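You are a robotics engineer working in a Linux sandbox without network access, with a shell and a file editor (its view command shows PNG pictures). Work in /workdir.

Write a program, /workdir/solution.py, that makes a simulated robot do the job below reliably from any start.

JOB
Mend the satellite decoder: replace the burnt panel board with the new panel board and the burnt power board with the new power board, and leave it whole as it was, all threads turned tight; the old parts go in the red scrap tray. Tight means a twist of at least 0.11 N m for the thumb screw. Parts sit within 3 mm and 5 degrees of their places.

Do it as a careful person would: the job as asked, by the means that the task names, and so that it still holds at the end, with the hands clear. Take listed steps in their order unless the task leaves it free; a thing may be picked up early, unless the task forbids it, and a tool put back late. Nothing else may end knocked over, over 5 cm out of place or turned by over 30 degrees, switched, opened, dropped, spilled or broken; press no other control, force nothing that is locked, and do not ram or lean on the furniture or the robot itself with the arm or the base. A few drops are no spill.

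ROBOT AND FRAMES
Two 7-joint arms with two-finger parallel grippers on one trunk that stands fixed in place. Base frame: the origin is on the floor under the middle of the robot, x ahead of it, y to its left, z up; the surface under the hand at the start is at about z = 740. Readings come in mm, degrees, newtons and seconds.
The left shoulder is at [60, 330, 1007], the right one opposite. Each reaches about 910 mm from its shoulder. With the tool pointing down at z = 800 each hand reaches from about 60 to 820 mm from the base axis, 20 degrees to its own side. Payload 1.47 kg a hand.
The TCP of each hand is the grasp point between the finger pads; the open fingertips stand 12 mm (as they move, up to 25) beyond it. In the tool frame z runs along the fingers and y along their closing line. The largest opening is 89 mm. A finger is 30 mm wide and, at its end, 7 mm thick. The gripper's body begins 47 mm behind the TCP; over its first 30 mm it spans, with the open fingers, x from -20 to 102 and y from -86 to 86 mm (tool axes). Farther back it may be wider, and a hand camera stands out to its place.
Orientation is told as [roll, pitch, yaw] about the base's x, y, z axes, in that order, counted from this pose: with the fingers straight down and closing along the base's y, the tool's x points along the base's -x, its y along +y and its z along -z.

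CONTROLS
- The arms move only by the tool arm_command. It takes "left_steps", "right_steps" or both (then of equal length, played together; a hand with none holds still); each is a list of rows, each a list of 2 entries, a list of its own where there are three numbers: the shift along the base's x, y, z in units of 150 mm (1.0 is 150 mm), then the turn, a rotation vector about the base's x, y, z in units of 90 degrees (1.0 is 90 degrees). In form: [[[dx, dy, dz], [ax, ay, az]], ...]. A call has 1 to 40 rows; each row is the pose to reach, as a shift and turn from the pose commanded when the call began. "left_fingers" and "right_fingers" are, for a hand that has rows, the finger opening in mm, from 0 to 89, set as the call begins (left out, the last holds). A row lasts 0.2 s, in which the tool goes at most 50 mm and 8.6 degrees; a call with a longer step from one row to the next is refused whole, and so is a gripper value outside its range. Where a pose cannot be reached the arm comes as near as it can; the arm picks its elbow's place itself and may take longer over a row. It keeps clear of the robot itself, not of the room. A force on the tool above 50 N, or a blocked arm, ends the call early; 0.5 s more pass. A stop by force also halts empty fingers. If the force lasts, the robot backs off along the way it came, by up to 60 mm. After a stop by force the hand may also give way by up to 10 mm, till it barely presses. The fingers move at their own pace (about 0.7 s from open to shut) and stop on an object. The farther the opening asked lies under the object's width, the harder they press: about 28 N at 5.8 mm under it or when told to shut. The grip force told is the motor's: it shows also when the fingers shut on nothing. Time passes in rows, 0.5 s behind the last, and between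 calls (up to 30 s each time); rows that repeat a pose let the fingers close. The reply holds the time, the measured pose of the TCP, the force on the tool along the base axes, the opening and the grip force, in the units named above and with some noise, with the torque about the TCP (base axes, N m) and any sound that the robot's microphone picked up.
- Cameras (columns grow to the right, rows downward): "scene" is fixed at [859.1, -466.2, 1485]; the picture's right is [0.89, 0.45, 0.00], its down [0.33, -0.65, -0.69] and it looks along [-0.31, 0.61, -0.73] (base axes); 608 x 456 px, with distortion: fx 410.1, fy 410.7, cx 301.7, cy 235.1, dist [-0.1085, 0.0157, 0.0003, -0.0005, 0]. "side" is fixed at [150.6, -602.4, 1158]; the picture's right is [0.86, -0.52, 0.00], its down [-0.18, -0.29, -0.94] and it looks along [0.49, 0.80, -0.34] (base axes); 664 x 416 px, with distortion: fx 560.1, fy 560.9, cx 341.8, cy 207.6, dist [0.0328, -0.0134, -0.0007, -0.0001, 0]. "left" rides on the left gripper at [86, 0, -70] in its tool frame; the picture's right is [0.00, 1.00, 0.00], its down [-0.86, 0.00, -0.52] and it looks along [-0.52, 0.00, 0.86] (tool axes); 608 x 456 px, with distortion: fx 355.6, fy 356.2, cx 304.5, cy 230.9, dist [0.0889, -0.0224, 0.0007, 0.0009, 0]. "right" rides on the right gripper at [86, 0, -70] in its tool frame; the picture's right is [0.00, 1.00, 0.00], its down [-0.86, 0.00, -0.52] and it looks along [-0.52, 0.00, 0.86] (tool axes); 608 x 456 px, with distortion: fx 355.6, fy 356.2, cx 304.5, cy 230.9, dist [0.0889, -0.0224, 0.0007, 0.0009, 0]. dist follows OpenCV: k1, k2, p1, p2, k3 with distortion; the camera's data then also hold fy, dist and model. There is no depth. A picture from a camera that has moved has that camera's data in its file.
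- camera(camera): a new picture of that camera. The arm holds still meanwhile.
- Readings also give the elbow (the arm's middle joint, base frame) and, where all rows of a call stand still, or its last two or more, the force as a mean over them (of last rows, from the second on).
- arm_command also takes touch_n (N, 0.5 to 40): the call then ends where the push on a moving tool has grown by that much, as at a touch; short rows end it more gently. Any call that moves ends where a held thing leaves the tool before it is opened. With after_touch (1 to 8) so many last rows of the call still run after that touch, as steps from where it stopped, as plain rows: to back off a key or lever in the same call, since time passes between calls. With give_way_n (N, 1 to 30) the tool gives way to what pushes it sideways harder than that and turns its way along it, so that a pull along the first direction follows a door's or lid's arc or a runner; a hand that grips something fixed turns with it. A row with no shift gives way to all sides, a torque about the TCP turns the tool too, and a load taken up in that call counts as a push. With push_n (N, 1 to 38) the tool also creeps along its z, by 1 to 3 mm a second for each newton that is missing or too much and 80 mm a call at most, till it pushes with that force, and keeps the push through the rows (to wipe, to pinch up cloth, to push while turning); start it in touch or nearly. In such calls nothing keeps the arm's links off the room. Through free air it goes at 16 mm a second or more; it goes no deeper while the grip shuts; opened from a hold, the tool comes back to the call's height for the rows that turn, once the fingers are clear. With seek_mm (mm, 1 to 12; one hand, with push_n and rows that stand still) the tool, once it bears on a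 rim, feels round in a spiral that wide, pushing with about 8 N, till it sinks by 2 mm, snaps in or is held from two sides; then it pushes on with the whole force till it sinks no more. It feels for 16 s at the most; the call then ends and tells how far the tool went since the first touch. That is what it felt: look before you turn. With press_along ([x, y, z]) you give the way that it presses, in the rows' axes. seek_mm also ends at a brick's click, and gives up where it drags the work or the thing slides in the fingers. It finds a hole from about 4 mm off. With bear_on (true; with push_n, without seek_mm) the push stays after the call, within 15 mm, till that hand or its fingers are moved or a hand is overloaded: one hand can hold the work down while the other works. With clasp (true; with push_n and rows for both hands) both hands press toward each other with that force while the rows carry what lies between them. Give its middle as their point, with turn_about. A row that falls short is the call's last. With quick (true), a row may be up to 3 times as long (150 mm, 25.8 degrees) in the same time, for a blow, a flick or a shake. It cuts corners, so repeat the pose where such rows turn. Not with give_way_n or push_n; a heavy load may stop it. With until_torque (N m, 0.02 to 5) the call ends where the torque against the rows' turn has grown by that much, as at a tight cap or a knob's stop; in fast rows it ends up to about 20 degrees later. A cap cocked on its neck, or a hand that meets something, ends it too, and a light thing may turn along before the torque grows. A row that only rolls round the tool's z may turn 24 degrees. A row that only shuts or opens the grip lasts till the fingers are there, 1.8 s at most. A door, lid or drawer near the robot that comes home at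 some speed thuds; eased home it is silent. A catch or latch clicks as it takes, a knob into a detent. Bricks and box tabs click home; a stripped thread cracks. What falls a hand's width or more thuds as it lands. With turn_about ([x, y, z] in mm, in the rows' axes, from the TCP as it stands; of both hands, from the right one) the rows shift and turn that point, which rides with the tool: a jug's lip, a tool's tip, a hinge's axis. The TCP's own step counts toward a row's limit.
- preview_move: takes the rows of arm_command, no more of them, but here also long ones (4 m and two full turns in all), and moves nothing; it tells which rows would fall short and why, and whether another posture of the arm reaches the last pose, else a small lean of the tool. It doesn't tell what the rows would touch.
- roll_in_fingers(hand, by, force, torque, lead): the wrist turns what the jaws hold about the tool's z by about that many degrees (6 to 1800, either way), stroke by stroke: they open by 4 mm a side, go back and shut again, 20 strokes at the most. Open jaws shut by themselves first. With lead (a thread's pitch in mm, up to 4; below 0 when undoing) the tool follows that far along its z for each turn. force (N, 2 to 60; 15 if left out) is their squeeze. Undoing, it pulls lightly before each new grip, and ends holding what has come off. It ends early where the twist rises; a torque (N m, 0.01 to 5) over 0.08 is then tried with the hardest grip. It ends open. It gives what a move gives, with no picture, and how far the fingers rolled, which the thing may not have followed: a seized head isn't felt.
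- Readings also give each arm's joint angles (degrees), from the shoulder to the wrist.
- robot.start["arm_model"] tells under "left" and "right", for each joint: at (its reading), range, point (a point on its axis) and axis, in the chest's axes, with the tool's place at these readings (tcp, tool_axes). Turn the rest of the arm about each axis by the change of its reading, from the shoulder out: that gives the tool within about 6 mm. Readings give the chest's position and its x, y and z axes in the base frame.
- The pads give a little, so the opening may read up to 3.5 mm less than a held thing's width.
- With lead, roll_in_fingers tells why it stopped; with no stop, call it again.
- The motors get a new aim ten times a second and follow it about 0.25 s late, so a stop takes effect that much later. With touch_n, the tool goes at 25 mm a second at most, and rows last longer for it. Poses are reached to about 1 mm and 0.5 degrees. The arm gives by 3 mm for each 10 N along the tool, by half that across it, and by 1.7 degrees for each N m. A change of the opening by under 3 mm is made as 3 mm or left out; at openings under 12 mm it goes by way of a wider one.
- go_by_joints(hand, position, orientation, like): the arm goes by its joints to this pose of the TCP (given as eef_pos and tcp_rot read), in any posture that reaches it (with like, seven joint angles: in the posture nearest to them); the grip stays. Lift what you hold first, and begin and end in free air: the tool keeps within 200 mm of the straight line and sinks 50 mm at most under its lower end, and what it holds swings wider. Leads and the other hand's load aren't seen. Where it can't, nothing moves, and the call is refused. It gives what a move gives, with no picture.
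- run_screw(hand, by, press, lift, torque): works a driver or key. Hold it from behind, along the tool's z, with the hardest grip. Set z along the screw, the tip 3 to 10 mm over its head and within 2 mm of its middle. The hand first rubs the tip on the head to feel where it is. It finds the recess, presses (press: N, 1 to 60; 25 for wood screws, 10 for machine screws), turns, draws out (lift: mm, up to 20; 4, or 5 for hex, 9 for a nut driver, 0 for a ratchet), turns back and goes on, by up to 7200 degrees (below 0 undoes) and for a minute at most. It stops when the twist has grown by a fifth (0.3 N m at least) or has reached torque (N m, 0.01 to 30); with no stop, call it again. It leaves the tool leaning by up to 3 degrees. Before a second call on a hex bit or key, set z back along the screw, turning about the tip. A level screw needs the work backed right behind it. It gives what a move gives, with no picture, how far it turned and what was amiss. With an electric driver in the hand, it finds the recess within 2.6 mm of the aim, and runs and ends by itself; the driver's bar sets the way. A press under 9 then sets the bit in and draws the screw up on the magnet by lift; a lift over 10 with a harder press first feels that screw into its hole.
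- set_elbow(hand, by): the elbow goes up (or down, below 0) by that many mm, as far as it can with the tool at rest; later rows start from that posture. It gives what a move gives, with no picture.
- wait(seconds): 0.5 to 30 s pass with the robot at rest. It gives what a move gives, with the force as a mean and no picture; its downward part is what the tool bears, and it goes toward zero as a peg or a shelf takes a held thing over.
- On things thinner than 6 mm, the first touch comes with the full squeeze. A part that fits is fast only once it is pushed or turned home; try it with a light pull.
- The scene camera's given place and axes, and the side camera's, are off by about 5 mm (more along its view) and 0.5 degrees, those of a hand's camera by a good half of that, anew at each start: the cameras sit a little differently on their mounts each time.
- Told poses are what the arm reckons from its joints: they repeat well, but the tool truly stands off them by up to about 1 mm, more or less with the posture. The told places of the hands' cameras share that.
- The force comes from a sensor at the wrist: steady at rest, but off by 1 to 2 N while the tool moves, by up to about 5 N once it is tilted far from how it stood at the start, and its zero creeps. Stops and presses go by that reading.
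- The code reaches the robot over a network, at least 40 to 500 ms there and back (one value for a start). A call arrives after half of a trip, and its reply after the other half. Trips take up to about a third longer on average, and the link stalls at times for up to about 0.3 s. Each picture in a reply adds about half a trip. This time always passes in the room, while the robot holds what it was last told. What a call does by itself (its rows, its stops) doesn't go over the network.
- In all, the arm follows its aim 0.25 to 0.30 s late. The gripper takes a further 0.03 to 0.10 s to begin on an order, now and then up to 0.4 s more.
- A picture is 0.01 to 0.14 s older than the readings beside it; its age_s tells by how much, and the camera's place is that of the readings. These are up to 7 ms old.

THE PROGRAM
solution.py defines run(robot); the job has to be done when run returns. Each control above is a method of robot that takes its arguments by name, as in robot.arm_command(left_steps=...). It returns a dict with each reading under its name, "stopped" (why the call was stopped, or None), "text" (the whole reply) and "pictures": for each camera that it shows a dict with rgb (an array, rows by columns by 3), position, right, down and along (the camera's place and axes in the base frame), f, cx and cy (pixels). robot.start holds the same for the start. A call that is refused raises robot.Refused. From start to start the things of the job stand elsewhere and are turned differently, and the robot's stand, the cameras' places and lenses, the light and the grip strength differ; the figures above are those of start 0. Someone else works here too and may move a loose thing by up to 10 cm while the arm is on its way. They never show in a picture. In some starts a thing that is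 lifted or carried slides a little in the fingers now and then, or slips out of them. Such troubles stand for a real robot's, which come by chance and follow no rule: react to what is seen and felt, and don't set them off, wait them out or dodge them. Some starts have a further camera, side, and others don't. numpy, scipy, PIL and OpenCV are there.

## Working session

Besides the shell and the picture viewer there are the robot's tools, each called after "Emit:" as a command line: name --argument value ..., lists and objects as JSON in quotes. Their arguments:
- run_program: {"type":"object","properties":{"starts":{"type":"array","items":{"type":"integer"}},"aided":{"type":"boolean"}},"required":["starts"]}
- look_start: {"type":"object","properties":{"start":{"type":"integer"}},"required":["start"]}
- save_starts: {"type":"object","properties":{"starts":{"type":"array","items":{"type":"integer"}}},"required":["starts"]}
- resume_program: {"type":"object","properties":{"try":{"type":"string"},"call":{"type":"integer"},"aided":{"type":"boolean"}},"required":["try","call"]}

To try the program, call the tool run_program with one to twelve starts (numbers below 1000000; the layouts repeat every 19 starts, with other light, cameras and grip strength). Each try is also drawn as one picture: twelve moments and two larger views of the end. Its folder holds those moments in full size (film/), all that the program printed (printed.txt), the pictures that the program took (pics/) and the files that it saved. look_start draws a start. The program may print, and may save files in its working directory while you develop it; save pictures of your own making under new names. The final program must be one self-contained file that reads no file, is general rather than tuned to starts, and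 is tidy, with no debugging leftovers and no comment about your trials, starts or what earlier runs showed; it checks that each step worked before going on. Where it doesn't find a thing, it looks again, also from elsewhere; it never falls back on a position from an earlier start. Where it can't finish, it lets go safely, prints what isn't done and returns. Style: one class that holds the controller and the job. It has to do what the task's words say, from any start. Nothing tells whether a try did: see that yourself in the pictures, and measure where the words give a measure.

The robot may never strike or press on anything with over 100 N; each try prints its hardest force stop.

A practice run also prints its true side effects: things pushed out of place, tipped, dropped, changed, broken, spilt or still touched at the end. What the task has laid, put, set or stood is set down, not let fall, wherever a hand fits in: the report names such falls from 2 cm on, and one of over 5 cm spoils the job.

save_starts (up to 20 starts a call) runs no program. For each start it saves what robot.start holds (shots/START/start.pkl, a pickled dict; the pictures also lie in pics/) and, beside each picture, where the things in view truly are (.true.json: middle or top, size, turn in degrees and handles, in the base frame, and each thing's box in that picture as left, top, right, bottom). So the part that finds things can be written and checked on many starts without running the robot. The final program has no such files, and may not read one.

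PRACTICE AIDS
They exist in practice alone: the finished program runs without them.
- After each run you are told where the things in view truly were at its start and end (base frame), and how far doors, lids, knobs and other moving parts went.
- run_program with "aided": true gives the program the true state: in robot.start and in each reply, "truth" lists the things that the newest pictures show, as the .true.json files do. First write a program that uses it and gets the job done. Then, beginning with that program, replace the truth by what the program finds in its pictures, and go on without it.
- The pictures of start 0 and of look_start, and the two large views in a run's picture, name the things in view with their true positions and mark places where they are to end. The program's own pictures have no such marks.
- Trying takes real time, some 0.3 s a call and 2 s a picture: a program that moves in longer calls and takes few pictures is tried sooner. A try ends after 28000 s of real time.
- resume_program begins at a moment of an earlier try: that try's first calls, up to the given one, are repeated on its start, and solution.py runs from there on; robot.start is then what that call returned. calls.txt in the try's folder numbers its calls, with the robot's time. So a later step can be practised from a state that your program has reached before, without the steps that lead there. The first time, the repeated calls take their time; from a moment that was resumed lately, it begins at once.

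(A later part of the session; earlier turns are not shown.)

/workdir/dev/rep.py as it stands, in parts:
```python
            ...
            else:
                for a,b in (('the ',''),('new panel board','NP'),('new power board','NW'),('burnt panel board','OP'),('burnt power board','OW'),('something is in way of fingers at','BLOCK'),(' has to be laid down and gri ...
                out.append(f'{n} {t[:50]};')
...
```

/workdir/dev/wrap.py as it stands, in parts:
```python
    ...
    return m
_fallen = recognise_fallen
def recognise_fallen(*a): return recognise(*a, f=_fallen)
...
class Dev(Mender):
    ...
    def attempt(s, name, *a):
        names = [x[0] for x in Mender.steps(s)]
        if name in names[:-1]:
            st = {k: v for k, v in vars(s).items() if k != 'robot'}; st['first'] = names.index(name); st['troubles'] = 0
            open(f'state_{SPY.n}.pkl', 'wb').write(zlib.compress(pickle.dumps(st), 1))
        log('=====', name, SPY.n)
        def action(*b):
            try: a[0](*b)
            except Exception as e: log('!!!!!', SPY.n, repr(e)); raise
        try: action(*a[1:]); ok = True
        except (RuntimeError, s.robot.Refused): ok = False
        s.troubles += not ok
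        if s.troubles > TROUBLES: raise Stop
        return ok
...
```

```bash
cd /workdir && W=130 dev/lg 049_start88 117 400 'swing|look>|fit confirm|scrap tray|rise|clear_hands' | grep -v '^ T [^l]' | head -70
```

```text
 T link plug [(405, -22, 770, -89, 46)]
 recognise decoder 1 1s 0.96 0.37 [450.7 15.3 740. ] yaw -89.4 tilt [ 0. -0.]
129 t310 pick>move r 397.3 -22.9 850.3 | -1 5 -180 F 0.4 0.0 0.1 Tz 0.0 w 32.8 0 q 6 47 
130 t313 pick>feel r 400.5 -21.8 805.5 | -1 5 -180 F 0.1 0.2 0.0 Tz -0.01 w 32.8 0 q 1 48 
131 t314 take_hold>set_fingers r 400.4 -21.7 805.5 | -1 5 -180 F 0.1 0.2 -0.1 Tz 0.01 w 23.9 28 q 1 47 
 T link plug [(405, -22, 769, -89, 46)]
!!!!! 131 RuntimeError('the link plug has to be stood upright and gripped anew')
===== draw the hands clear 131
133 t317 carry>move r 400.5 -21.6 848.6 | -1 5 -180 F 0.1 0.3 0.0 Tz -0.02 w 23.9 27 q 2 46 
 T link plug [(406, -22, 813, -89, 46)]
 T link plug [(414, -286, 777, -150, 1)]
135 t324 set_down>lower r 399.9 -261.2 771.1 | 0 50 120 F 0.5 0.2 -0.3 Tz -0.06 w 23.9 28 q 2 157 TOUCH
 T link plug [(414, -287, 750, -150, 1)]
136 t325 let_go>set_fingers r 399.9 -260.1 771.2 | 0 50 120 F 0.5 0.1 -0.2 Tz -0.05 w 33.2 0 q 2 157 
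 T link plug [(412, -283, 745, -150, 21)]
===== pull the link plug 138
 recognise decoder 1 1s 0.98 0.38 [450.9 15.4 740. ] yaw -89.4 tilt [ 0. -0.]
150 t356 pick>move r 406.1 -270.0 813.6 | 0 20 120 F 0.1 -0.1 0.2 Tz 0.0 w 35.9 0 q -2 110 
151 t359 pick>feel r 413.5 -284.8 772.2 | 0 20 120 F 0.5 0.2 -0.4 Tz -0.04 w 35.9 0 q -4 117 
152 t360 take_hold>set_fingers r 413.4 -284.7 772.1 | 0 20 120 F 0.5 0.0 -0.2 Tz -0.03 w 23.9 28 q -4 117 
 T link plug [(411, -284, 746, -150, 21)]
153 t361 carry>move r 412.9 -284.3 799.9 | 0 20 120 F 0.3 0.1 -0.5 Tz -0.04 w 23.9 28 q -3 111 
 T link plug [(411, -283, 773, -150, 21)]
154 t364 pull_plug>carry r 489.5 -240.5 801.7 | 0 0 180 F 0.7 0.2 0.1 Tz 0.0 w 23.9 28 q -2 11 
 T link plug [(478, -241, 778, -90, 0)]
155 t367 set_down>lower r 488.1 -239.7 773.4 | 0 0 180 F 0.2 0.0 0.2 Tz -0.01 w 23.9 28 q -1 12 TOUCH
 T link plug [(476, -240, 750, -90, 0)]
156 t368 let_go>set_fingers r 488.1 -239.7 773.4 | 0 0 180 F 0.1 0.0 0.0 Tz -0.01 w 35.9 0 q -1 12 
 T link plug [(472, -240, 745, -90, 21)]
```

```bash
cd /workdir && sed -i 's/^_fallen = recognise_fallen/_fallen, _plug = recognise_fallen, recognise_plug\ndef recognise_plug(*a): return recognise(*a, f=_plug)/; s/0.45 if key == .cover. else 0.45/0.45 if key == "cover" else 0.7 if key == "link_plug" else 0.45/; s/except (RuntimeError, s.robot.Refused): ok = False/except (RuntimeError, ValueError, s.robot.Refused): ok = False/' dev/wrap.py && sed -i "s/('new panel board','NP')/('link plug','LP'),(' has to be stood upright and gripped anew',' UP'),('new panel board','NP')/" dev/rep.py && python build.py dev drop=burnt_power:2,new_power:2,link_plug:3 last=11 seed=8
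```

```text
(no output)
```

Emit:
run_program --starts '[93,94,95,96,97,98,99,100]' --aided true

```text
start 93: the program ran to its end; ended at 1150 s after 528 calls; force stops 0; side effects: none; picture: runs/050_start93/film.png
truly, at the start (base frame, mm): decoder base middle [629.0, -36.0, 763.0], turned -53.0 degrees; new power board middle [715.0, 181.0, 752.0], turned -44.0 degrees; new panel board middle [450.0, 311.0, 744.0], turned -37.0 degrees; vented cover middle [630.0, -36.0, 774.0], turned -53.0 degrees; thumb screw middle [617.0, 77.0, 789.0], turned -53.0 degrees; thumb screw middle [734.0, -81.0, 789.0], turned -53.0 degrees; red scrap tray top [750.0, -310.0, 744.0], turned -90.0 degrees
truly, at the end (base frame, mm): decoder base middle [453.0, -22.0, 763.0], turned -90.0 degrees; new power board middle [470.0, 33.0, 766.0], turned -90.0 degrees; new panel board middle [402.0, -21.0, 765.0], turned -90.0 degrees; vented cover middle [630.0, -21.0, 764.0], turned -90.0 degrees; link plug middle [418.0, -61.0, 773.0], turned -90.0 degrees; thumb screw middle [685.0, 78.0, 779.0], turned -52.0 degrees; thumb screw middle [686.0, -118.0, 779.0], turned -59.0 degrees; burnt panel board middle [722.0, -290.0, 748.0], turned -90.0 degrees; burnt power board middle [782.0, -290.0, 756.0], turned -90.0 degrees; red scrap tray top [750.0, -310.0, 744.0], turned -90.0 degrees; scrap tray middle [750.0, -310.0, 754.0], turned -90.0 degrees
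The decoder is mended.
clock 1149.5 calls 528

start 94: the program ran to its end; ended at 1076 s after 520 calls; force stops 0; side effects: none; picture: runs/050_start94/film.png
truly, at the start (base frame, mm): decoder base middle [581.0, -36.0, 763.0], turned -39.0 degrees; new power board middle [688.0, 138.0, 752.0], turned -179.0 degrees; new panel board middle [500.0, 295.0, 744.0], turned 134.0 degrees; vented cover middle [581.0, -36.0, 774.0], turned -39.0 degrees; thumb screw middle [541.0, 70.0, 789.0], turned -39.0 degrees; thumb screw middle [693.0, -53.0, 789.0], turned -39.0 degrees; red scrap tray top [750.0, -360.0, 744.0], turned -90.0 degrees
truly, at the end (base frame, mm): decoder base middle [451.0, -23.0, 763.0], turned -91.0 degrees; new power board middle [688.0, 138.0, 752.0], turned -179.0 degrees; new panel board middle [399.0, -21.0, 765.0], turned -91.0 degrees; vented cover middle [628.0, -22.0, 764.0], turned -90.0 degrees; link plug middle [415.0, -62.0, 773.0], turned -91.0 degrees; thumb screw middle [685.0, 75.0, 779.0], turned -50.0 degrees; thumb screw middle [684.0, -120.0, 779.0], turned -50.0 degrees; burnt panel board middle [706.0, -340.0, 748.0], turned -91.0 degrees; burnt power board middle [452.0, -97.0, 768.0], turned -96.0 degrees; red scrap tray top [750.0, -360.0, 744.0], turned -90.0 degrees
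Not done: put the burnt power board in the tray; fit the new power board
clock 1076.1 calls 520

start 95: the program ran to its end; ended at 783 s after 371 calls; force stops 0; side effects: none; picture: runs/050_start95/film.png
truly, at the start (base frame, mm): decoder base middle [670.0, 196.0, 763.0], turned -86.0 degrees; new power board middle [433.0, 212.0, 752.0], turned 124.0 degrees; new panel board middle [549.0, 444.0, 744.0], turned 152.0 degrees; vented cover middle [670.0, 196.0, 774.0], turned -86.0 degrees; thumb screw middle [721.0, 297.0, 789.0], turned -86.0 degrees; thumb screw middle [733.0, 101.0, 789.0], turned -86.0 degrees; red scrap tray top [653.0, -124.0, 744.0], turned -168.0 degrees; scrap tray middle [653.0, -124.0, 754.0], turned -168.0 degrees
truly, at the end (base frame, mm): decoder base middle [421.0, -22.0, 763.0], turned -90.0 degrees; new power board middle [433.0, 212.0, 752.0], turned 124.0 degrees; new panel board middle [370.0, -22.0, 765.0], turned -90.0 degrees; vented cover middle [641.0, 87.0, 764.0], turned -90.0 degrees; link plug middle [399.0, -148.0, 745.0], turned -84.0 degrees; thumb screw middle [698.0, 185.0, 779.0], turned -51.0 degrees; thumb screw middle [698.0, -11.0, 779.0], turned -45.0 degrees; burnt panel board middle [675.0, -142.0, 748.0], turned 10.0 degrees; burnt power board middle [437.0, 34.0, 766.0], turned -90.0 degrees; red scrap tray top [653.0, -124.0, 744.0], turned -168.0 degrees
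Not done: put the link plug back; put the burnt power board in the tray; fit the new power board
clock 782.9 calls 371

start 96: the program ran to its end; ended at 1020 s after 466 calls; force stops 0; side effects: none; picture: runs/050_start96/film.png
truly, at the start (base frame, mm): decoder base middle [468.0, 36.0, 763.0], turned -84.0 degrees; new power board middle [624.0, 410.0, 752.0], turned -3.0 degrees; new panel board middle [628.0, 250.0, 744.0], turned -86.0 degrees; vented cover middle [468.0, 36.0, 774.0], turned -84.0 degrees; thumb screw middle [514.0, 139.0, 789.0], turned -84.0 degrees; thumb screw middle [535.0, -55.0, 789.0], turned -84.0 degrees; red scrap tray top [650.0, -260.0, 744.0], turned -90.0 degrees; scrap tray middle [650.0, -260.0, 754.0], turned -90.0 degrees
truly, at the end (base frame, mm): decoder base middle [453.0, -22.0, 763.0], turned -89.0 degrees; new power board middle [470.0, 32.0, 766.0], turned -89.0 degrees; new panel board middle [403.0, -23.0, 765.0], turned -89.0 degrees; vented cover middle [629.0, -21.0, 764.0], turned -90.0 degrees; link plug middle [419.0, -62.0, 773.0], turned -90.0 degrees; thumb screw middle [684.0, 77.0, 779.0], turned -49.0 degrees; thumb screw middle [685.0, -119.0, 779.0], turned -52.0 degrees; burnt panel board middle [604.0, -284.0, 748.0], turned -96.0 degrees; burnt power board middle [651.0, -212.0, 756.0], turned 0.0 degrees; red scrap tray top [650.0, -260.0, 744.0], turned -90.0 degrees; scrap tray middle [650.0, -260.0, 754.0], turned -90.0 degrees; decoder leaflet middle [861.0, 67.0, 873.0], turned -91.0 degrees
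The decoder is mended.
clock 1019.3 calls 466

start 97: the program ran to its end; ended at 649 s after 286 calls; force stops 0; side effects: none; picture: runs/050_start97/film.png
truly, at the start (base frame, mm): decoder base middle [513.0, 69.0, 763.0], turned -108.0 degrees; new power board middle [703.0, 297.0, 752.0], turned -31.0 degrees; new panel board middle [699.0, 139.0, 744.0], turned -148.0 degrees; vented cover middle [513.0, 69.0, 774.0], turned -108.0 degrees; thumb screw middle [598.0, 144.0, 789.0], turned -108.0 degrees; thumb screw middle [537.0, -42.0, 789.0], turned -108.0 degrees; red scrap tray top [650.0, -260.0, 744.0], turned -90.0 degrees; scrap tray middle [650.0, -260.0, 754.0], turned -90.0 degrees
truly, at the end (base frame, mm): decoder base middle [400.0, -25.0, 763.0], turned -90.0 degrees; new power board middle [417.0, 30.0, 766.0], turned -90.0 degrees; new panel board middle [349.0, -24.0, 765.0], turned -90.0 degrees; vented cover middle [566.0, -24.0, 764.0], turned -90.0 degrees; link plug middle [366.0, -64.0, 773.0], turned -90.0 degrees; thumb screw middle [623.0, 74.0, 779.0], turned -53.0 degrees; thumb screw middle [623.0, -121.0, 779.0], turned -51.0 degrees; burnt panel board middle [601.0, -240.0, 748.0], turned -91.0 degrees; burnt power board middle [648.0, -239.0, 756.0], turned -89.0 degrees; red scrap tray top [650.0, -260.0, 744.0], turned -90.0 degrees; scrap tray middle [650.0, -260.0, 754.0], turned -90.0 degrees; decoder leaflet middle [874.0, 50.0, 873.0], turned -90.0 degrees
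The decoder is mended.
clock 647.8 calls 286

start 98: the program ran to its end; ended at 738 s after 339 calls; force stops 0; side effects: none; picture: runs/050_start98/film.png
truly, at the start (base frame, mm): decoder base middle [556.0, -96.0, 763.0], turned -20.0 degrees; new power board middle [669.0, 104.0, 752.0], turned -152.0 degrees; new panel board middle [554.0, 94.0, 744.0], turned -135.0 degrees; vented cover middle [557.0, -96.0, 774.0], turned -20.0 degrees; thumb screw middle [484.0, -9.0, 789.0], turned -20.0 degrees; thumb screw middle [668.0, -75.0, 789.0], turned -20.0 degrees; red scrap tray top [700.0, -360.0, 744.0], turned -90.0 degrees; decoder leaflet middle [842.0, 68.0, 873.0], turned -89.0 degrees
truly, at the end (base frame, mm): decoder base middle [397.0, -89.0, 763.0], turned -90.0 degrees; new power board middle [669.0, 104.0, 752.0], turned -152.0 degrees; new panel board middle [554.0, 94.0, 744.0], turned -135.0 degrees; vented cover middle [574.0, -89.0, 764.0], turned -91.0 degrees; link plug middle [441.0, -253.0, 750.0], turned -105.0 degrees; thumb screw middle [632.0, 8.0, 779.0], turned -53.0 degrees; thumb screw middle [631.0, -188.0, 779.0], turned -50.0 degrees; burnt panel board middle [346.0, -88.0, 765.0], turned -90.0 degrees; burnt power board middle [414.0, -33.0, 766.0], turned -90.0 degrees; red scrap tray top [700.0, -360.0, 744.0], turned -90.0 degrees; scrap tray middle [700.0, -360.0, 754.0], turned -90.0 degrees
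Not done: pull the link plug; put the burnt panel board in the tray; fit the new panel board; put the link plug back; put the burnt power board in the tray; fit the new power board
clock 737.7 calls 339

start 99: the program ran to its end; ended at 775 s after 331 calls; force stops 0; side effects: none; picture: runs/050_start99/film.png
truly, at the start (base frame, mm): decoder base middle [546.0, 47.0, 763.0], turned -111.0 degrees; new power board middle [423.0, 366.0, 752.0], turned -24.0 degrees; new panel board middle [647.0, 348.0, 744.0], turned 20.0 degrees; vented cover middle [547.0, 46.0, 774.0], turned -111.0 degrees; thumb screw middle [635.0, 118.0, 789.0], turned -111.0 degrees; thumb screw middle [565.0, -65.0, 789.0], turned -111.0 degrees; red scrap tray top [700.0, -210.0, 744.0], turned -90.0 degrees; scrap tray middle [700.0, -210.0, 754.0], turned -90.0 degrees
truly, at the end (base frame, mm): decoder base middle [451.0, 15.0, 763.0], turned -90.0 degrees; new power board middle [423.0, 366.0, 752.0], turned -24.0 degrees; new panel board middle [647.0, 348.0, 744.0], turned 20.0 degrees; vented cover middle [627.0, 15.0, 764.0], turned -90.0 degrees; link plug middle [606.0, -200.0, 750.0], turned -84.0 degrees; thumb screw middle [683.0, 113.0, 779.0], turned -51.0 degrees; thumb screw middle [684.0, -83.0, 779.0], turned -50.0 degrees; burnt panel board middle [400.0, 15.0, 765.0], turned -90.0 degrees; burnt power board middle [468.0, 71.0, 766.0], turned -90.0 degrees; red scrap tray top [699.0, -210.0, 744.0], turned -90.0 degrees; control board middle [440.0, -595.0, 756.0], turned -90.0 degrees
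Not done: pull the link plug; put the burnt panel board in the tray; fit the new panel board; put the link plug back; put the burnt power board in the tray; fit the new power board
clock 774.8 calls 331

start 100: the program ran to its end; ended at 729 s after 341 calls; force stops 0; side effects: none; picture: runs/050_start100/film.png
truly, at the start (base frame, mm): decoder base middle [567.0, 71.0, 763.0], turned -141.0 degrees; new power board middle [337.0, 193.0, 752.0], turned -149.0 degrees; new panel board middle [636.0, 350.0, 744.0], turned 27.0 degrees; vented cover middle [568.0, 70.0, 774.0], turned -141.0 degrees; thumb screw middle [680.0, 88.0, 789.0], turned -141.0 degrees; thumb screw middle [528.0, -36.0, 789.0], turned -141.0 degrees; red scrap tray top [650.0, -260.0, 744.0], turned -90.0 degrees
truly, at the end (base frame, mm): decoder base middle [451.0, -22.0, 763.0], turned -90.0 degrees; new power board middle [337.0, 193.0, 752.0], turned -149.0 degrees; new panel board middle [400.0, -22.0, 765.0], turned -90.0 degrees; vented cover middle [626.0, -21.0, 764.0], turned -90.0 degrees; link plug middle [332.0, -294.0, 745.0], turned -86.0 degrees; thumb screw middle [683.0, 76.0, 779.0], turned -64.0 degrees; thumb screw middle [682.0, -120.0, 779.0], turned -50.0 degrees; burnt panel board middle [603.0, -280.0, 748.0], turned -91.0 degrees; burnt power board middle [468.0, 34.0, 766.0], turned -90.0 degrees; red scrap tray top [650.0, -260.0, 744.0], turned -90.0 degrees; scrap tray middle [650.0, -260.0, 754.0], turned -90.0 degrees; control board middle [390.0, -645.0, 756.0], turned -90.0 degrees
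Not done: put the link plug back; put the burnt power board in the tray; fit the new power board
clock 728.5 calls 341
```

```bash
cd /workdir; python dev/rep.py 050
```

```text
050_start93 The decoder is mended. | 
     127 SLIP burnt panel board (240 109 z4 y-1 t90) 
     152 SLIP stopped in row 3 (right hand): the held thing left the tool; the commanded pose is now the measured one ? 
     236 DROP link plug (156 -22 z5 y-31 t21) 
     284 DROP burnt power board (128 20 z28 y0 t30) 
     307 DROP burnt power board (180 89 z12 y-4 t0) 325 right arm cannot bring OW to its goal; 346 right arm cannot bring OW to its goal; 367 right arm cannot bring OW to its goal; 388 right arm cannot bring OW to its goal; 409 right arm cannot bring OW to its goal; 430 right arm cannot bring OW to its goal; 451 right arm cannot bring OW to its goal; 
     498 DROP new power board (-64 16 z27 y-5 t12)
050_start94 Not done: put the burn | 
     113 DROP link plug (142 -19 z5 y-147 t21) 131 LP UP; 
     233 DROP link plug (144 -76 z5 y5 t21) 258 BLOCK LP; 275 LP UP; 
     301 DROP link plug (146 -64 z5 y-28 t21) 
     349 DROP burnt power board (45 5 z31 y-13 t5) 
     372 DROP burnt power board (73 2 z28 y-5 t134) 391 right hand cannot grip OW as it lies; 407 right NOHOLD OW; 425 right NOHOLD OW; 443 right NOHOLD OW; 456 right hand cannot grip OW as it lies; 467 right hand cannot grip OW as it lies; 478 right hand cannot grip OW as it lies; 489 right hand cannot grip OW as it lies; 500 right hand cannot grip OW as it lies; 516 right NOHOLD OW;
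050_start95 Not done: put the link | 
     115 DROP link plug (218 45 z5 y1 t21) 
     171 SLIP stopped (left hand): the held thing left the tool; the commanded pose is now the measured one ? 
     245 DROP link plug (127 -22 z5 y2 t21) 264 BLOCK LP; 284 BLOCK LP; 296 right arm cannot reach its goal; 305 right arm cannot reach its goal; 314 right arm cannot reach its goal; 323 right arm cannot reach its goal; 332 right arm cannot reach its goal; 341 right arm cannot reach its goal; 350 right arm cannot reach its goal; 359 right arm cannot reach its goal; 368 right arm cannot reach its goal;
050_start96 The decoder is mended. | 
     113 DROP link plug (74 -34 z20 y57 t172) 134 BLOCK LP; 156 BLOCK LP; 191 LP UP; 248 left NOHOLD NP; 
     318 DROP link plug (171 -23 z5 y1 t21) 
     341 DROP link plug (41 -47 z33 y1 t77) 357 LP UP; 
     415 DROP burnt power board (146 11 z12 y1 t0)
050_start97 The decoder is mended. | 
     213 DROP burnt power board (-46 15 z27 y-1 t12) 
     256 DROP new power board (-80 17 z30 y9 t20)
050_start98 Not done: pull the lin | 91 cover has come down on something; 
     129 DROP link plug (91 -19 z22 y168 t90) 146 BLOCK LP; 165 LP UP; 
     191 DROP link plug (164 43 z10 y-15 t180) 208 BLOCK LP; 226 BLOCK LP; 244 BLOCK LP; 262 BLOCK LP; 280 BLOCK LP; 298 BLOCK LP; 316 BLOCK LP; 334 BLOCK LP;
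050_start99 Not done: pull the lin | 
     114 DROP link plug (156 -120 z12 y-98 t90) 148 LP UP; 164 right arm cannot reach its goal; 175 right arm cannot reach its goal; 186 right arm cannot reach its goal; 
     205 SLIP stopped (right hand): the held thing left the tool; the commanded pose is now the measured one ? 236 BLOCK LP; 254 BLOCK LP; 272 BLOCK LP; 290 BLOCK LP; 308 BLOCK LP; 326 BLOCK LP;
050_start100 Not done: put the link | 
     190 DROP link plug (252 -53 z12 y59 t90) 223 LP UP; 239 right arm cannot reach its goal; 250 right arm cannot reach its goal; 261 right arm cannot reach its goal; 272 right arm cannot reach its goal; 283 right arm cannot reach its goal; 294 right arm cannot reach its goal; 305 right arm cannot reach its goal; 316 right arm cannot reach its goal; 327 right arm cannot reach its goal; 338 right arm cannot reach its goal;
```

```bash
cd /workdir && ls && wc -l src/*.py
```

```text
build.py
dev
list_truth.py
pics
runs
shots
solution.py
src
src_023
src_028
src_031
src_037
src_041
start0
v
  262 src/a_head.py
  426 src/b_vision.py
   59 src/c_arm.py
  788 src/d_job.py
 1535 total
```

```bash
cd /workdir && cp -r src src_050 && cat src/a_head.py
```

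```text
"""Mend the satellite decoder: open it, change its two burnt boards and close it again.

Lengths are in mm, angles in degrees, forces in newtons. A pose is a 4 x 4 matrix.
"""
from itertools import product
from types import SimpleNamespace

import cv2
import numpy as np
from scipy import ndimage
from scipy.spatial.transform import Rotation

TABLE = 740.0
TABLE_EDGE = 230  # the table is sure to reach this near to the robot
HANDS = ("left", "right")
OTHER = {"left": "right", "right": "left"}
SIDE = {"left": 1, "right": -1}


# ---------------------------------------------------------------- poses

def shift(x=0.0, y=0.0, z=0.0):
    pose = np.eye(4)
    pose[:3, 3] = x, y, z
    return pose


def turn(x=0.0, y=0.0, z=0.0):
    """The turn by a rotation vector."""
    pose = np.eye(4)
    pose[:3, :3] = cv2.Rodrigues(np.radians([x, y, z]).astype(float))[0]
    return pose


def turn_of(pose):
    return Rotation.from_matrix(pose[:3, :3]).as_rotvec(degrees=True)


def yaw_of(pose):
    return np.degrees(np.arctan2(pose[1, 0], pose[0, 0]))


def wrap(angle):
    return (angle + 180) % 360 - 180


def apply(pose, points):
    return np.asarray(points, float) @ pose[:3, :3].T + pose[:3, 3]


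def unit(vectors):
    return vectors / np.linalg.norm(vectors, axis=-1, keepdims=True)


def on_table(x, y, yaw):
    return shift(x, y, TABLE) @ turn(z=yaw)


def axes_of(pose):
    return shift(*-pose[:3, 3]) @ pose


def at_least(height, pose):
    return shift(z=max(height - pose[2, 3], 0)) @ pose


def close(a, b, distance, angle):
    return length(a[:3, 3] - b[:3, 3]) < distance and length(turn_of(inverse(a) @ b)) < angle


def poses_between(start, goal, pace):
    """Poses on a straight line to the goal, turning about the vertical and tilting at even rates."""
    way, change = (goal - start)[:3, 3], axes_of(goal @ inverse(start))
    yaw = wrap(2 * np.degrees(np.arctan2(*Rotation.from_matrix(change[:3, :3]).as_quat()[2:])))
    tilt = turn_of(turn(z=-yaw) @ change)
    count = int(max(length(way) / pace, length([yaw, *tilt]) / 8)) + 1
    return [shift(*start[:3, 3] + k * way) @ turn(z=k * yaw) @ turn(*k * tilt) @ axes_of(start)
            for k in np.arange(1, count + 1) / count]


def require(condition, complaint):
    if not condition:
        raise RuntimeError(complaint)


inverse = np.linalg.inv
length = np.linalg.norm
DOWN = turn(y=180)


# ---------------------------------------------------------------- the parts

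# Colour of each surface, and how sure it is to be brighter (+) or darker (-) than its neighbours.
# "any" hides what is behind it and is not measured itself.
PAINTS = {
    "table": ((196, 172, 120), 0.03),
    "grey": ((86, 88, 90), 0.0),
    "green": ((45, 110, 50), 0.0),
    "yellow": ((170, 140, 45), 0.0),
    "blue": ((45, 70, 140), 0.0),
    "red": ((165, 50, 42), 0.0),
    "brown": ((98, 85, 60), 0.0),
    "white": ((190, 188, 180), 0.3),
    "dark": ((40, 40, 40), -0.5),
    "slot": ((40, 41, 42), -0.5),
    "any": ((90, 90, 90), 0.0),
}
PAINT = {name: index for index, name in enumerate(PAINTS)}


def shape(*boxes):
    """A body made of boxes (paint, x0, x1, y0, y1, z0, z1), with points along its edges."""
    low = np.array([np.minimum(box[1::2], box[2::2]) for box in boxes], float)
    high = np.array([np.maximum(box[1::2], box[2::2]) for box in boxes], float)
    paint = np.array([PAINT[box[0]] for box in boxes])
    corners = np.array([list(product(*zip(a, b))) for a, b in zip(low, high)])
    rows = []
    for k, axis in product(np.flatnonzero(paint != PAINT["any"]), range(3)):
        size, way = high[k, axis] - low[k, axis], np.eye(3)[axis]
        count = 1 if paint[k] == PAINT["slot"] else int(np.clip(size / 2.5, 3, 2.5 * size ** 0.5))
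        for corner in corners[k][corners[k][:, axis] == low[k, axis]]:
            rows += [(*corner + way * size * (n + 1) / (count + 1), *way, size) for n in range(count)]
    rows = np.reshape(rows, (-1, 7))
    return SimpleNamespace(boxes=boxes, low=low, high=high, paint=paint, corners=corners,
                           points=rows[:, :3], ways=rows[:, 3:6], sizes=rows[:, 6])


def both_sides(paint, x0, x1, *rest):
    return (paint, x0, x1, *rest), (paint, -x0, -x1, *rest)


# The decoder's frame: the origin lies on the table under the vent, y points to the screws' side.
SHELL = (("grey", -109.7, 109.7, -71, 69.7, 3, 5),
         *both_sides("grey", 108, 110, -71, 69.7, 3, 24),
         ("grey", -109.7, 109.7, 67.3, 69.8, 3, 44.4),
         ("grey", -113.6, 113.6, -75.3, -70.9, 4, 47),
         ("any", -118, 118, -79, 74, 0, 4.9))
BASE = shape(*SHELL,
             *both_sides("any", 91, 105, 52, 66, 5, 45),
             *both_sides("grey", 56, 66.5, -51, -41, 5, 29),
             ("green", -3.5, 91.5, -30.5, 54.5, 8.6, 10.1),
             ("white", 28.3, 71.7, 24.3, 49.7, 20.1, 20.2),
             ("white", 27.9, 52.1, -26, -16, 30.7, 30.8))
# Stand-offs and capacitors in the decoder (x, y, top): too small to measure, but they can be in a finger's way.
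STUDS = shape(*[("any", x - 3.5, x + 3.5, y - 3.5, y + 3.5, 5, top) for x, y, top in (
    (-86, 0, 21), (-86, 36, 15), (-24, 0, 15), (-24, 36, 21), (16, -13, 18), (48, 0, 18), (68, -8, 16), (81, 19, 18))])
COVER = shape(("grey", -114, 114, -69.7, 73.9, 45, 47),
              *both_sides("grey", 112, 114, -69.7, 73.9, 10, 47),
              ("grey", -50, 50, -20, 20, 47, 59),
              *[("slot", x - 1.15, x + 1.15, -14.15, 14.15, 59, 59.1) for x in range(-42, 43, 6)],
              *both_sides("any", 88, 108, 49, 69, 47, 66))
DECODER = shape(*SHELL, *COVER.boxes)
PANEL = shape(("green", -62.5, 62.5, -0.8, 0.8, -14, 14),
              ("any", -31.5, 5.5, -7.8, -0.8, -8, 8),
              ("any", 9, 52, -7, -0.8, -7.5, 6))
CAPACITORS = ((-26, 9.3), (-19.2, -15.2), (23.5, -3), (22.3, -15.7))
POWER = shape(("yellow", -35, 35, -22.5, 22.5, 0, 1.6),
              ("dark", -11.7, 11.9, -7.7, 7.7, 1.6, 23.6),
              ("any", -8.5, 8.5, -11.5, 11.5, 4, 21),
              *[("any", x - 4, x + 4, y - 4, y + 4, 1.6, 13.6) for x, y in CAPACITORS])
PLUG = shape(("blue", -12, 12, -30, 6, 18.6, 20.6),
             ("blue", -12, 12, -6, 6, 9, 18.6),
             ("blue", -12, 12, -30, -28, 13, 18.6),
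             ("blue", -12, 12, -22, -20, 13, 18.6),
             ("any", -9, 9, -1.5, 1.5, 0, 9))
TRAY = shape(("red", -97, 97, -67, 67, 0, 3),
             *both_sides("red", 97, 99.6, -69.6, 69.6, 0, 27.8),
             *[("red", -99.6, 99.6, 67 * side, 69.6 * side, 0, 27.8) for side in (1, -1)])
TRAY_FLOOR = shape(("red", -88, 88, -58, 58, 0, 4))
TOO_LOW = shape(("any", 0, 1000, -1000, 1000, -50, 2))  # fingertips get no hold this near to the table
SCREWS = ((-98, 59), (98, 59))
SCREW_TOP = 61


def repainted(body, paint, place=(0, 0, 0)):
    """The boxes of a body in one paint, moved to a place."""
    return [(paint, *np.add(box[1:], np.repeat(place, 2))) for box in body.boxes]


def grip_at(pose, width, opening, shut=0, cost=0, lean=np.eye(4)):
    """A pose of the tool on a part, the part's width there, and how far the fingers open and shut.

    lean: how the tool has to lean so that the part comes to lie flat when it is laid aside.
    """
    return SimpleNamespace(pose=pose, width=width, opening=opening, shut=shut, cost=cost, lean=lean)


def grips_from_above(place, yaw, *fingers):
    return [grip_at(shift(*place) @ turn(z=yaw + half) @ DOWN, *fingers) for half in (0, 180)]


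def part(name, body, grips=(), seat=(0, 0, 0), entry=0, rests=(np.eye(4),), marks=(), mark_size=1, route=(),
         level=False):
    """A thing of the job.

    seat: its place in the decoder. entry: how far above that it first can touch.
    rests: the ways it can lie. marks: spots of strong contrast that tell its two ends apart.
    route: places in the decoder's frame by which it is carried, to keep it over the bare table where that can be.
    level: whether it is sure to stand flat on the table.
    """
    return SimpleNamespace(name=name, shape=body, paint=body.boxes[0][0], grips=grips, seat=shift(*seat),
                           entry=entry, rests=rests, marks=np.reshape(marks, (-1, 3)), mark_size=mark_size,
                           route=route, level=level, pose=None, view=None, inside=False, grip=None, in_hand=None)


def panel_board(name, paint, *route):
    grips = []
    for roll, x in product((0, -25, 25, 180, 155, 205), (0, -40, 40)):
        grips += [grip_at(turn(x=roll) @ shift(x, 0, 33.5) @ turn(z=half) @ DOWN, 2.6, 18 if roll else 13,
                          cost=abs(x) + 60 * bool(roll), lean=turn(x=35)) for half in (0, 180)]
    for face, end in product((0, 180), repeat=2):
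        side = turn(z=face) @ turn(y=end)
        grips += [grip_at(side @ shift(x, 19) @ turn(x=90), 28.2, 38, 23, abs(x - 47)) for x in (8, 20, 32, 45, 55)]
        grips += [grip_at(side @ turn(x=roll) @ shift(x, 20.5) @ turn(x=90), 28.2, 33, 23,
                          50 + abs(x - 47) / 3 + 4 * abs(roll)) for x, roll in product(range(-66, 67, 11), (-8, 0, 8))]
    grips.append(grip_at(shift(-13, -25.7) @ turn(y=180) @ turn(x=-90), 14, 22, 8))  # by the display
    pads = ((5.1, -6.2), (55.2, -1.4), (46.5, -1.3), (40, -8), (35.4, 7.3), (35.8, -7.4), (-5.8, -1.5), (-39.5, 3.7))
    marks = [(x, 0.8, z) for x, z in pads] + list(product((-27, -19, -11), [-7.8], (-5.5, 5.5)))
    return part(name, shape(repainted(PANEL, paint)[0], *PANEL.boxes[1:]), grips,
                (0, -46, 25.8), 18, [turn(x=roll) for roll in (90, -90, 0)], marks, 2, route)


def power_board(name, paint, *route):
    by_the_transformer = grips_from_above((0, 0, 39), 90, 24, 36)
    by_the_ends = [grip_at(turn(z=end) @ turn(y=roll) @ shift(z=13) @ DOWN, 70, 84, 65, 3 * roll, turn(y=50))
                   for end, roll in product((90, -90), range(60, 200, 10))]
    plate, core = repainted(POWER, paint)[0], repainted(POWER, "grey" if paint == "brown" else "dark")[1]
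    return part(name, shape(plate, core, *POWER.boxes[2:]), by_the_transformer + by_the_ends, (-55, 18.2, 15.2), 6,
                marks=[(-19.2, -15.2, 4), (-19.2, -15.2, 9), (-26, -7.3, 3)], mark_size=3.5, route=route)


def vented(name, body):
    return part(name, body, grips_from_above((0, 0, 73), 0, 40, 64), (0, 0.8, 0), 4,
                marks=[(-94, 55, 50), (94, 55, 50)], mark_size=7, level=body is DECODER)


def link_plug():
    grips = grips_from_above((0, -2, 36), 90, 24, 36)
    for side, roll in product(range(0, 360, 90), (25, 50, 75, 100, 130, 160)):
        width, places = (24, (-12, -26, 0)) if side % 180 else (36, (-12,))
        grips += [grip_at(shift(0, y, 16) @ turn(z=side) @ turn(y=roll) @ shift(-3, 0, 21.5) @ DOWN, width, width + 9,
                          cost=150 + roll + abs(y + 12), lean=turn(y=min(roll, 65))) for y in places]
    return part("link plug", PLUG, grips, (39.8, -21, 22.5), 8.5, [turn(x=21), turn(y=90)])


def grips_at(item, pose):
    """The grips of an item that come from above, more or less, when it lies like this."""
    return [grip for grip in item.grips if (pose @ grip.pose)[2, 2] < -0.68]


def corners_of(item, pose):
    return apply(pose, item.shape.corners.reshape(-1, 3))


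def middle_of(item, pose):
    corners = corners_of(item, pose)
    return (corners.min(0) + corners.max(0)) / 2


def floating(item, pose, height):
    """The pose, moved up or down till the item's lowest point is that high over the table."""
    return shift(z=TABLE + height - corners_of(item, pose)[:, 2].min()) @ pose
```

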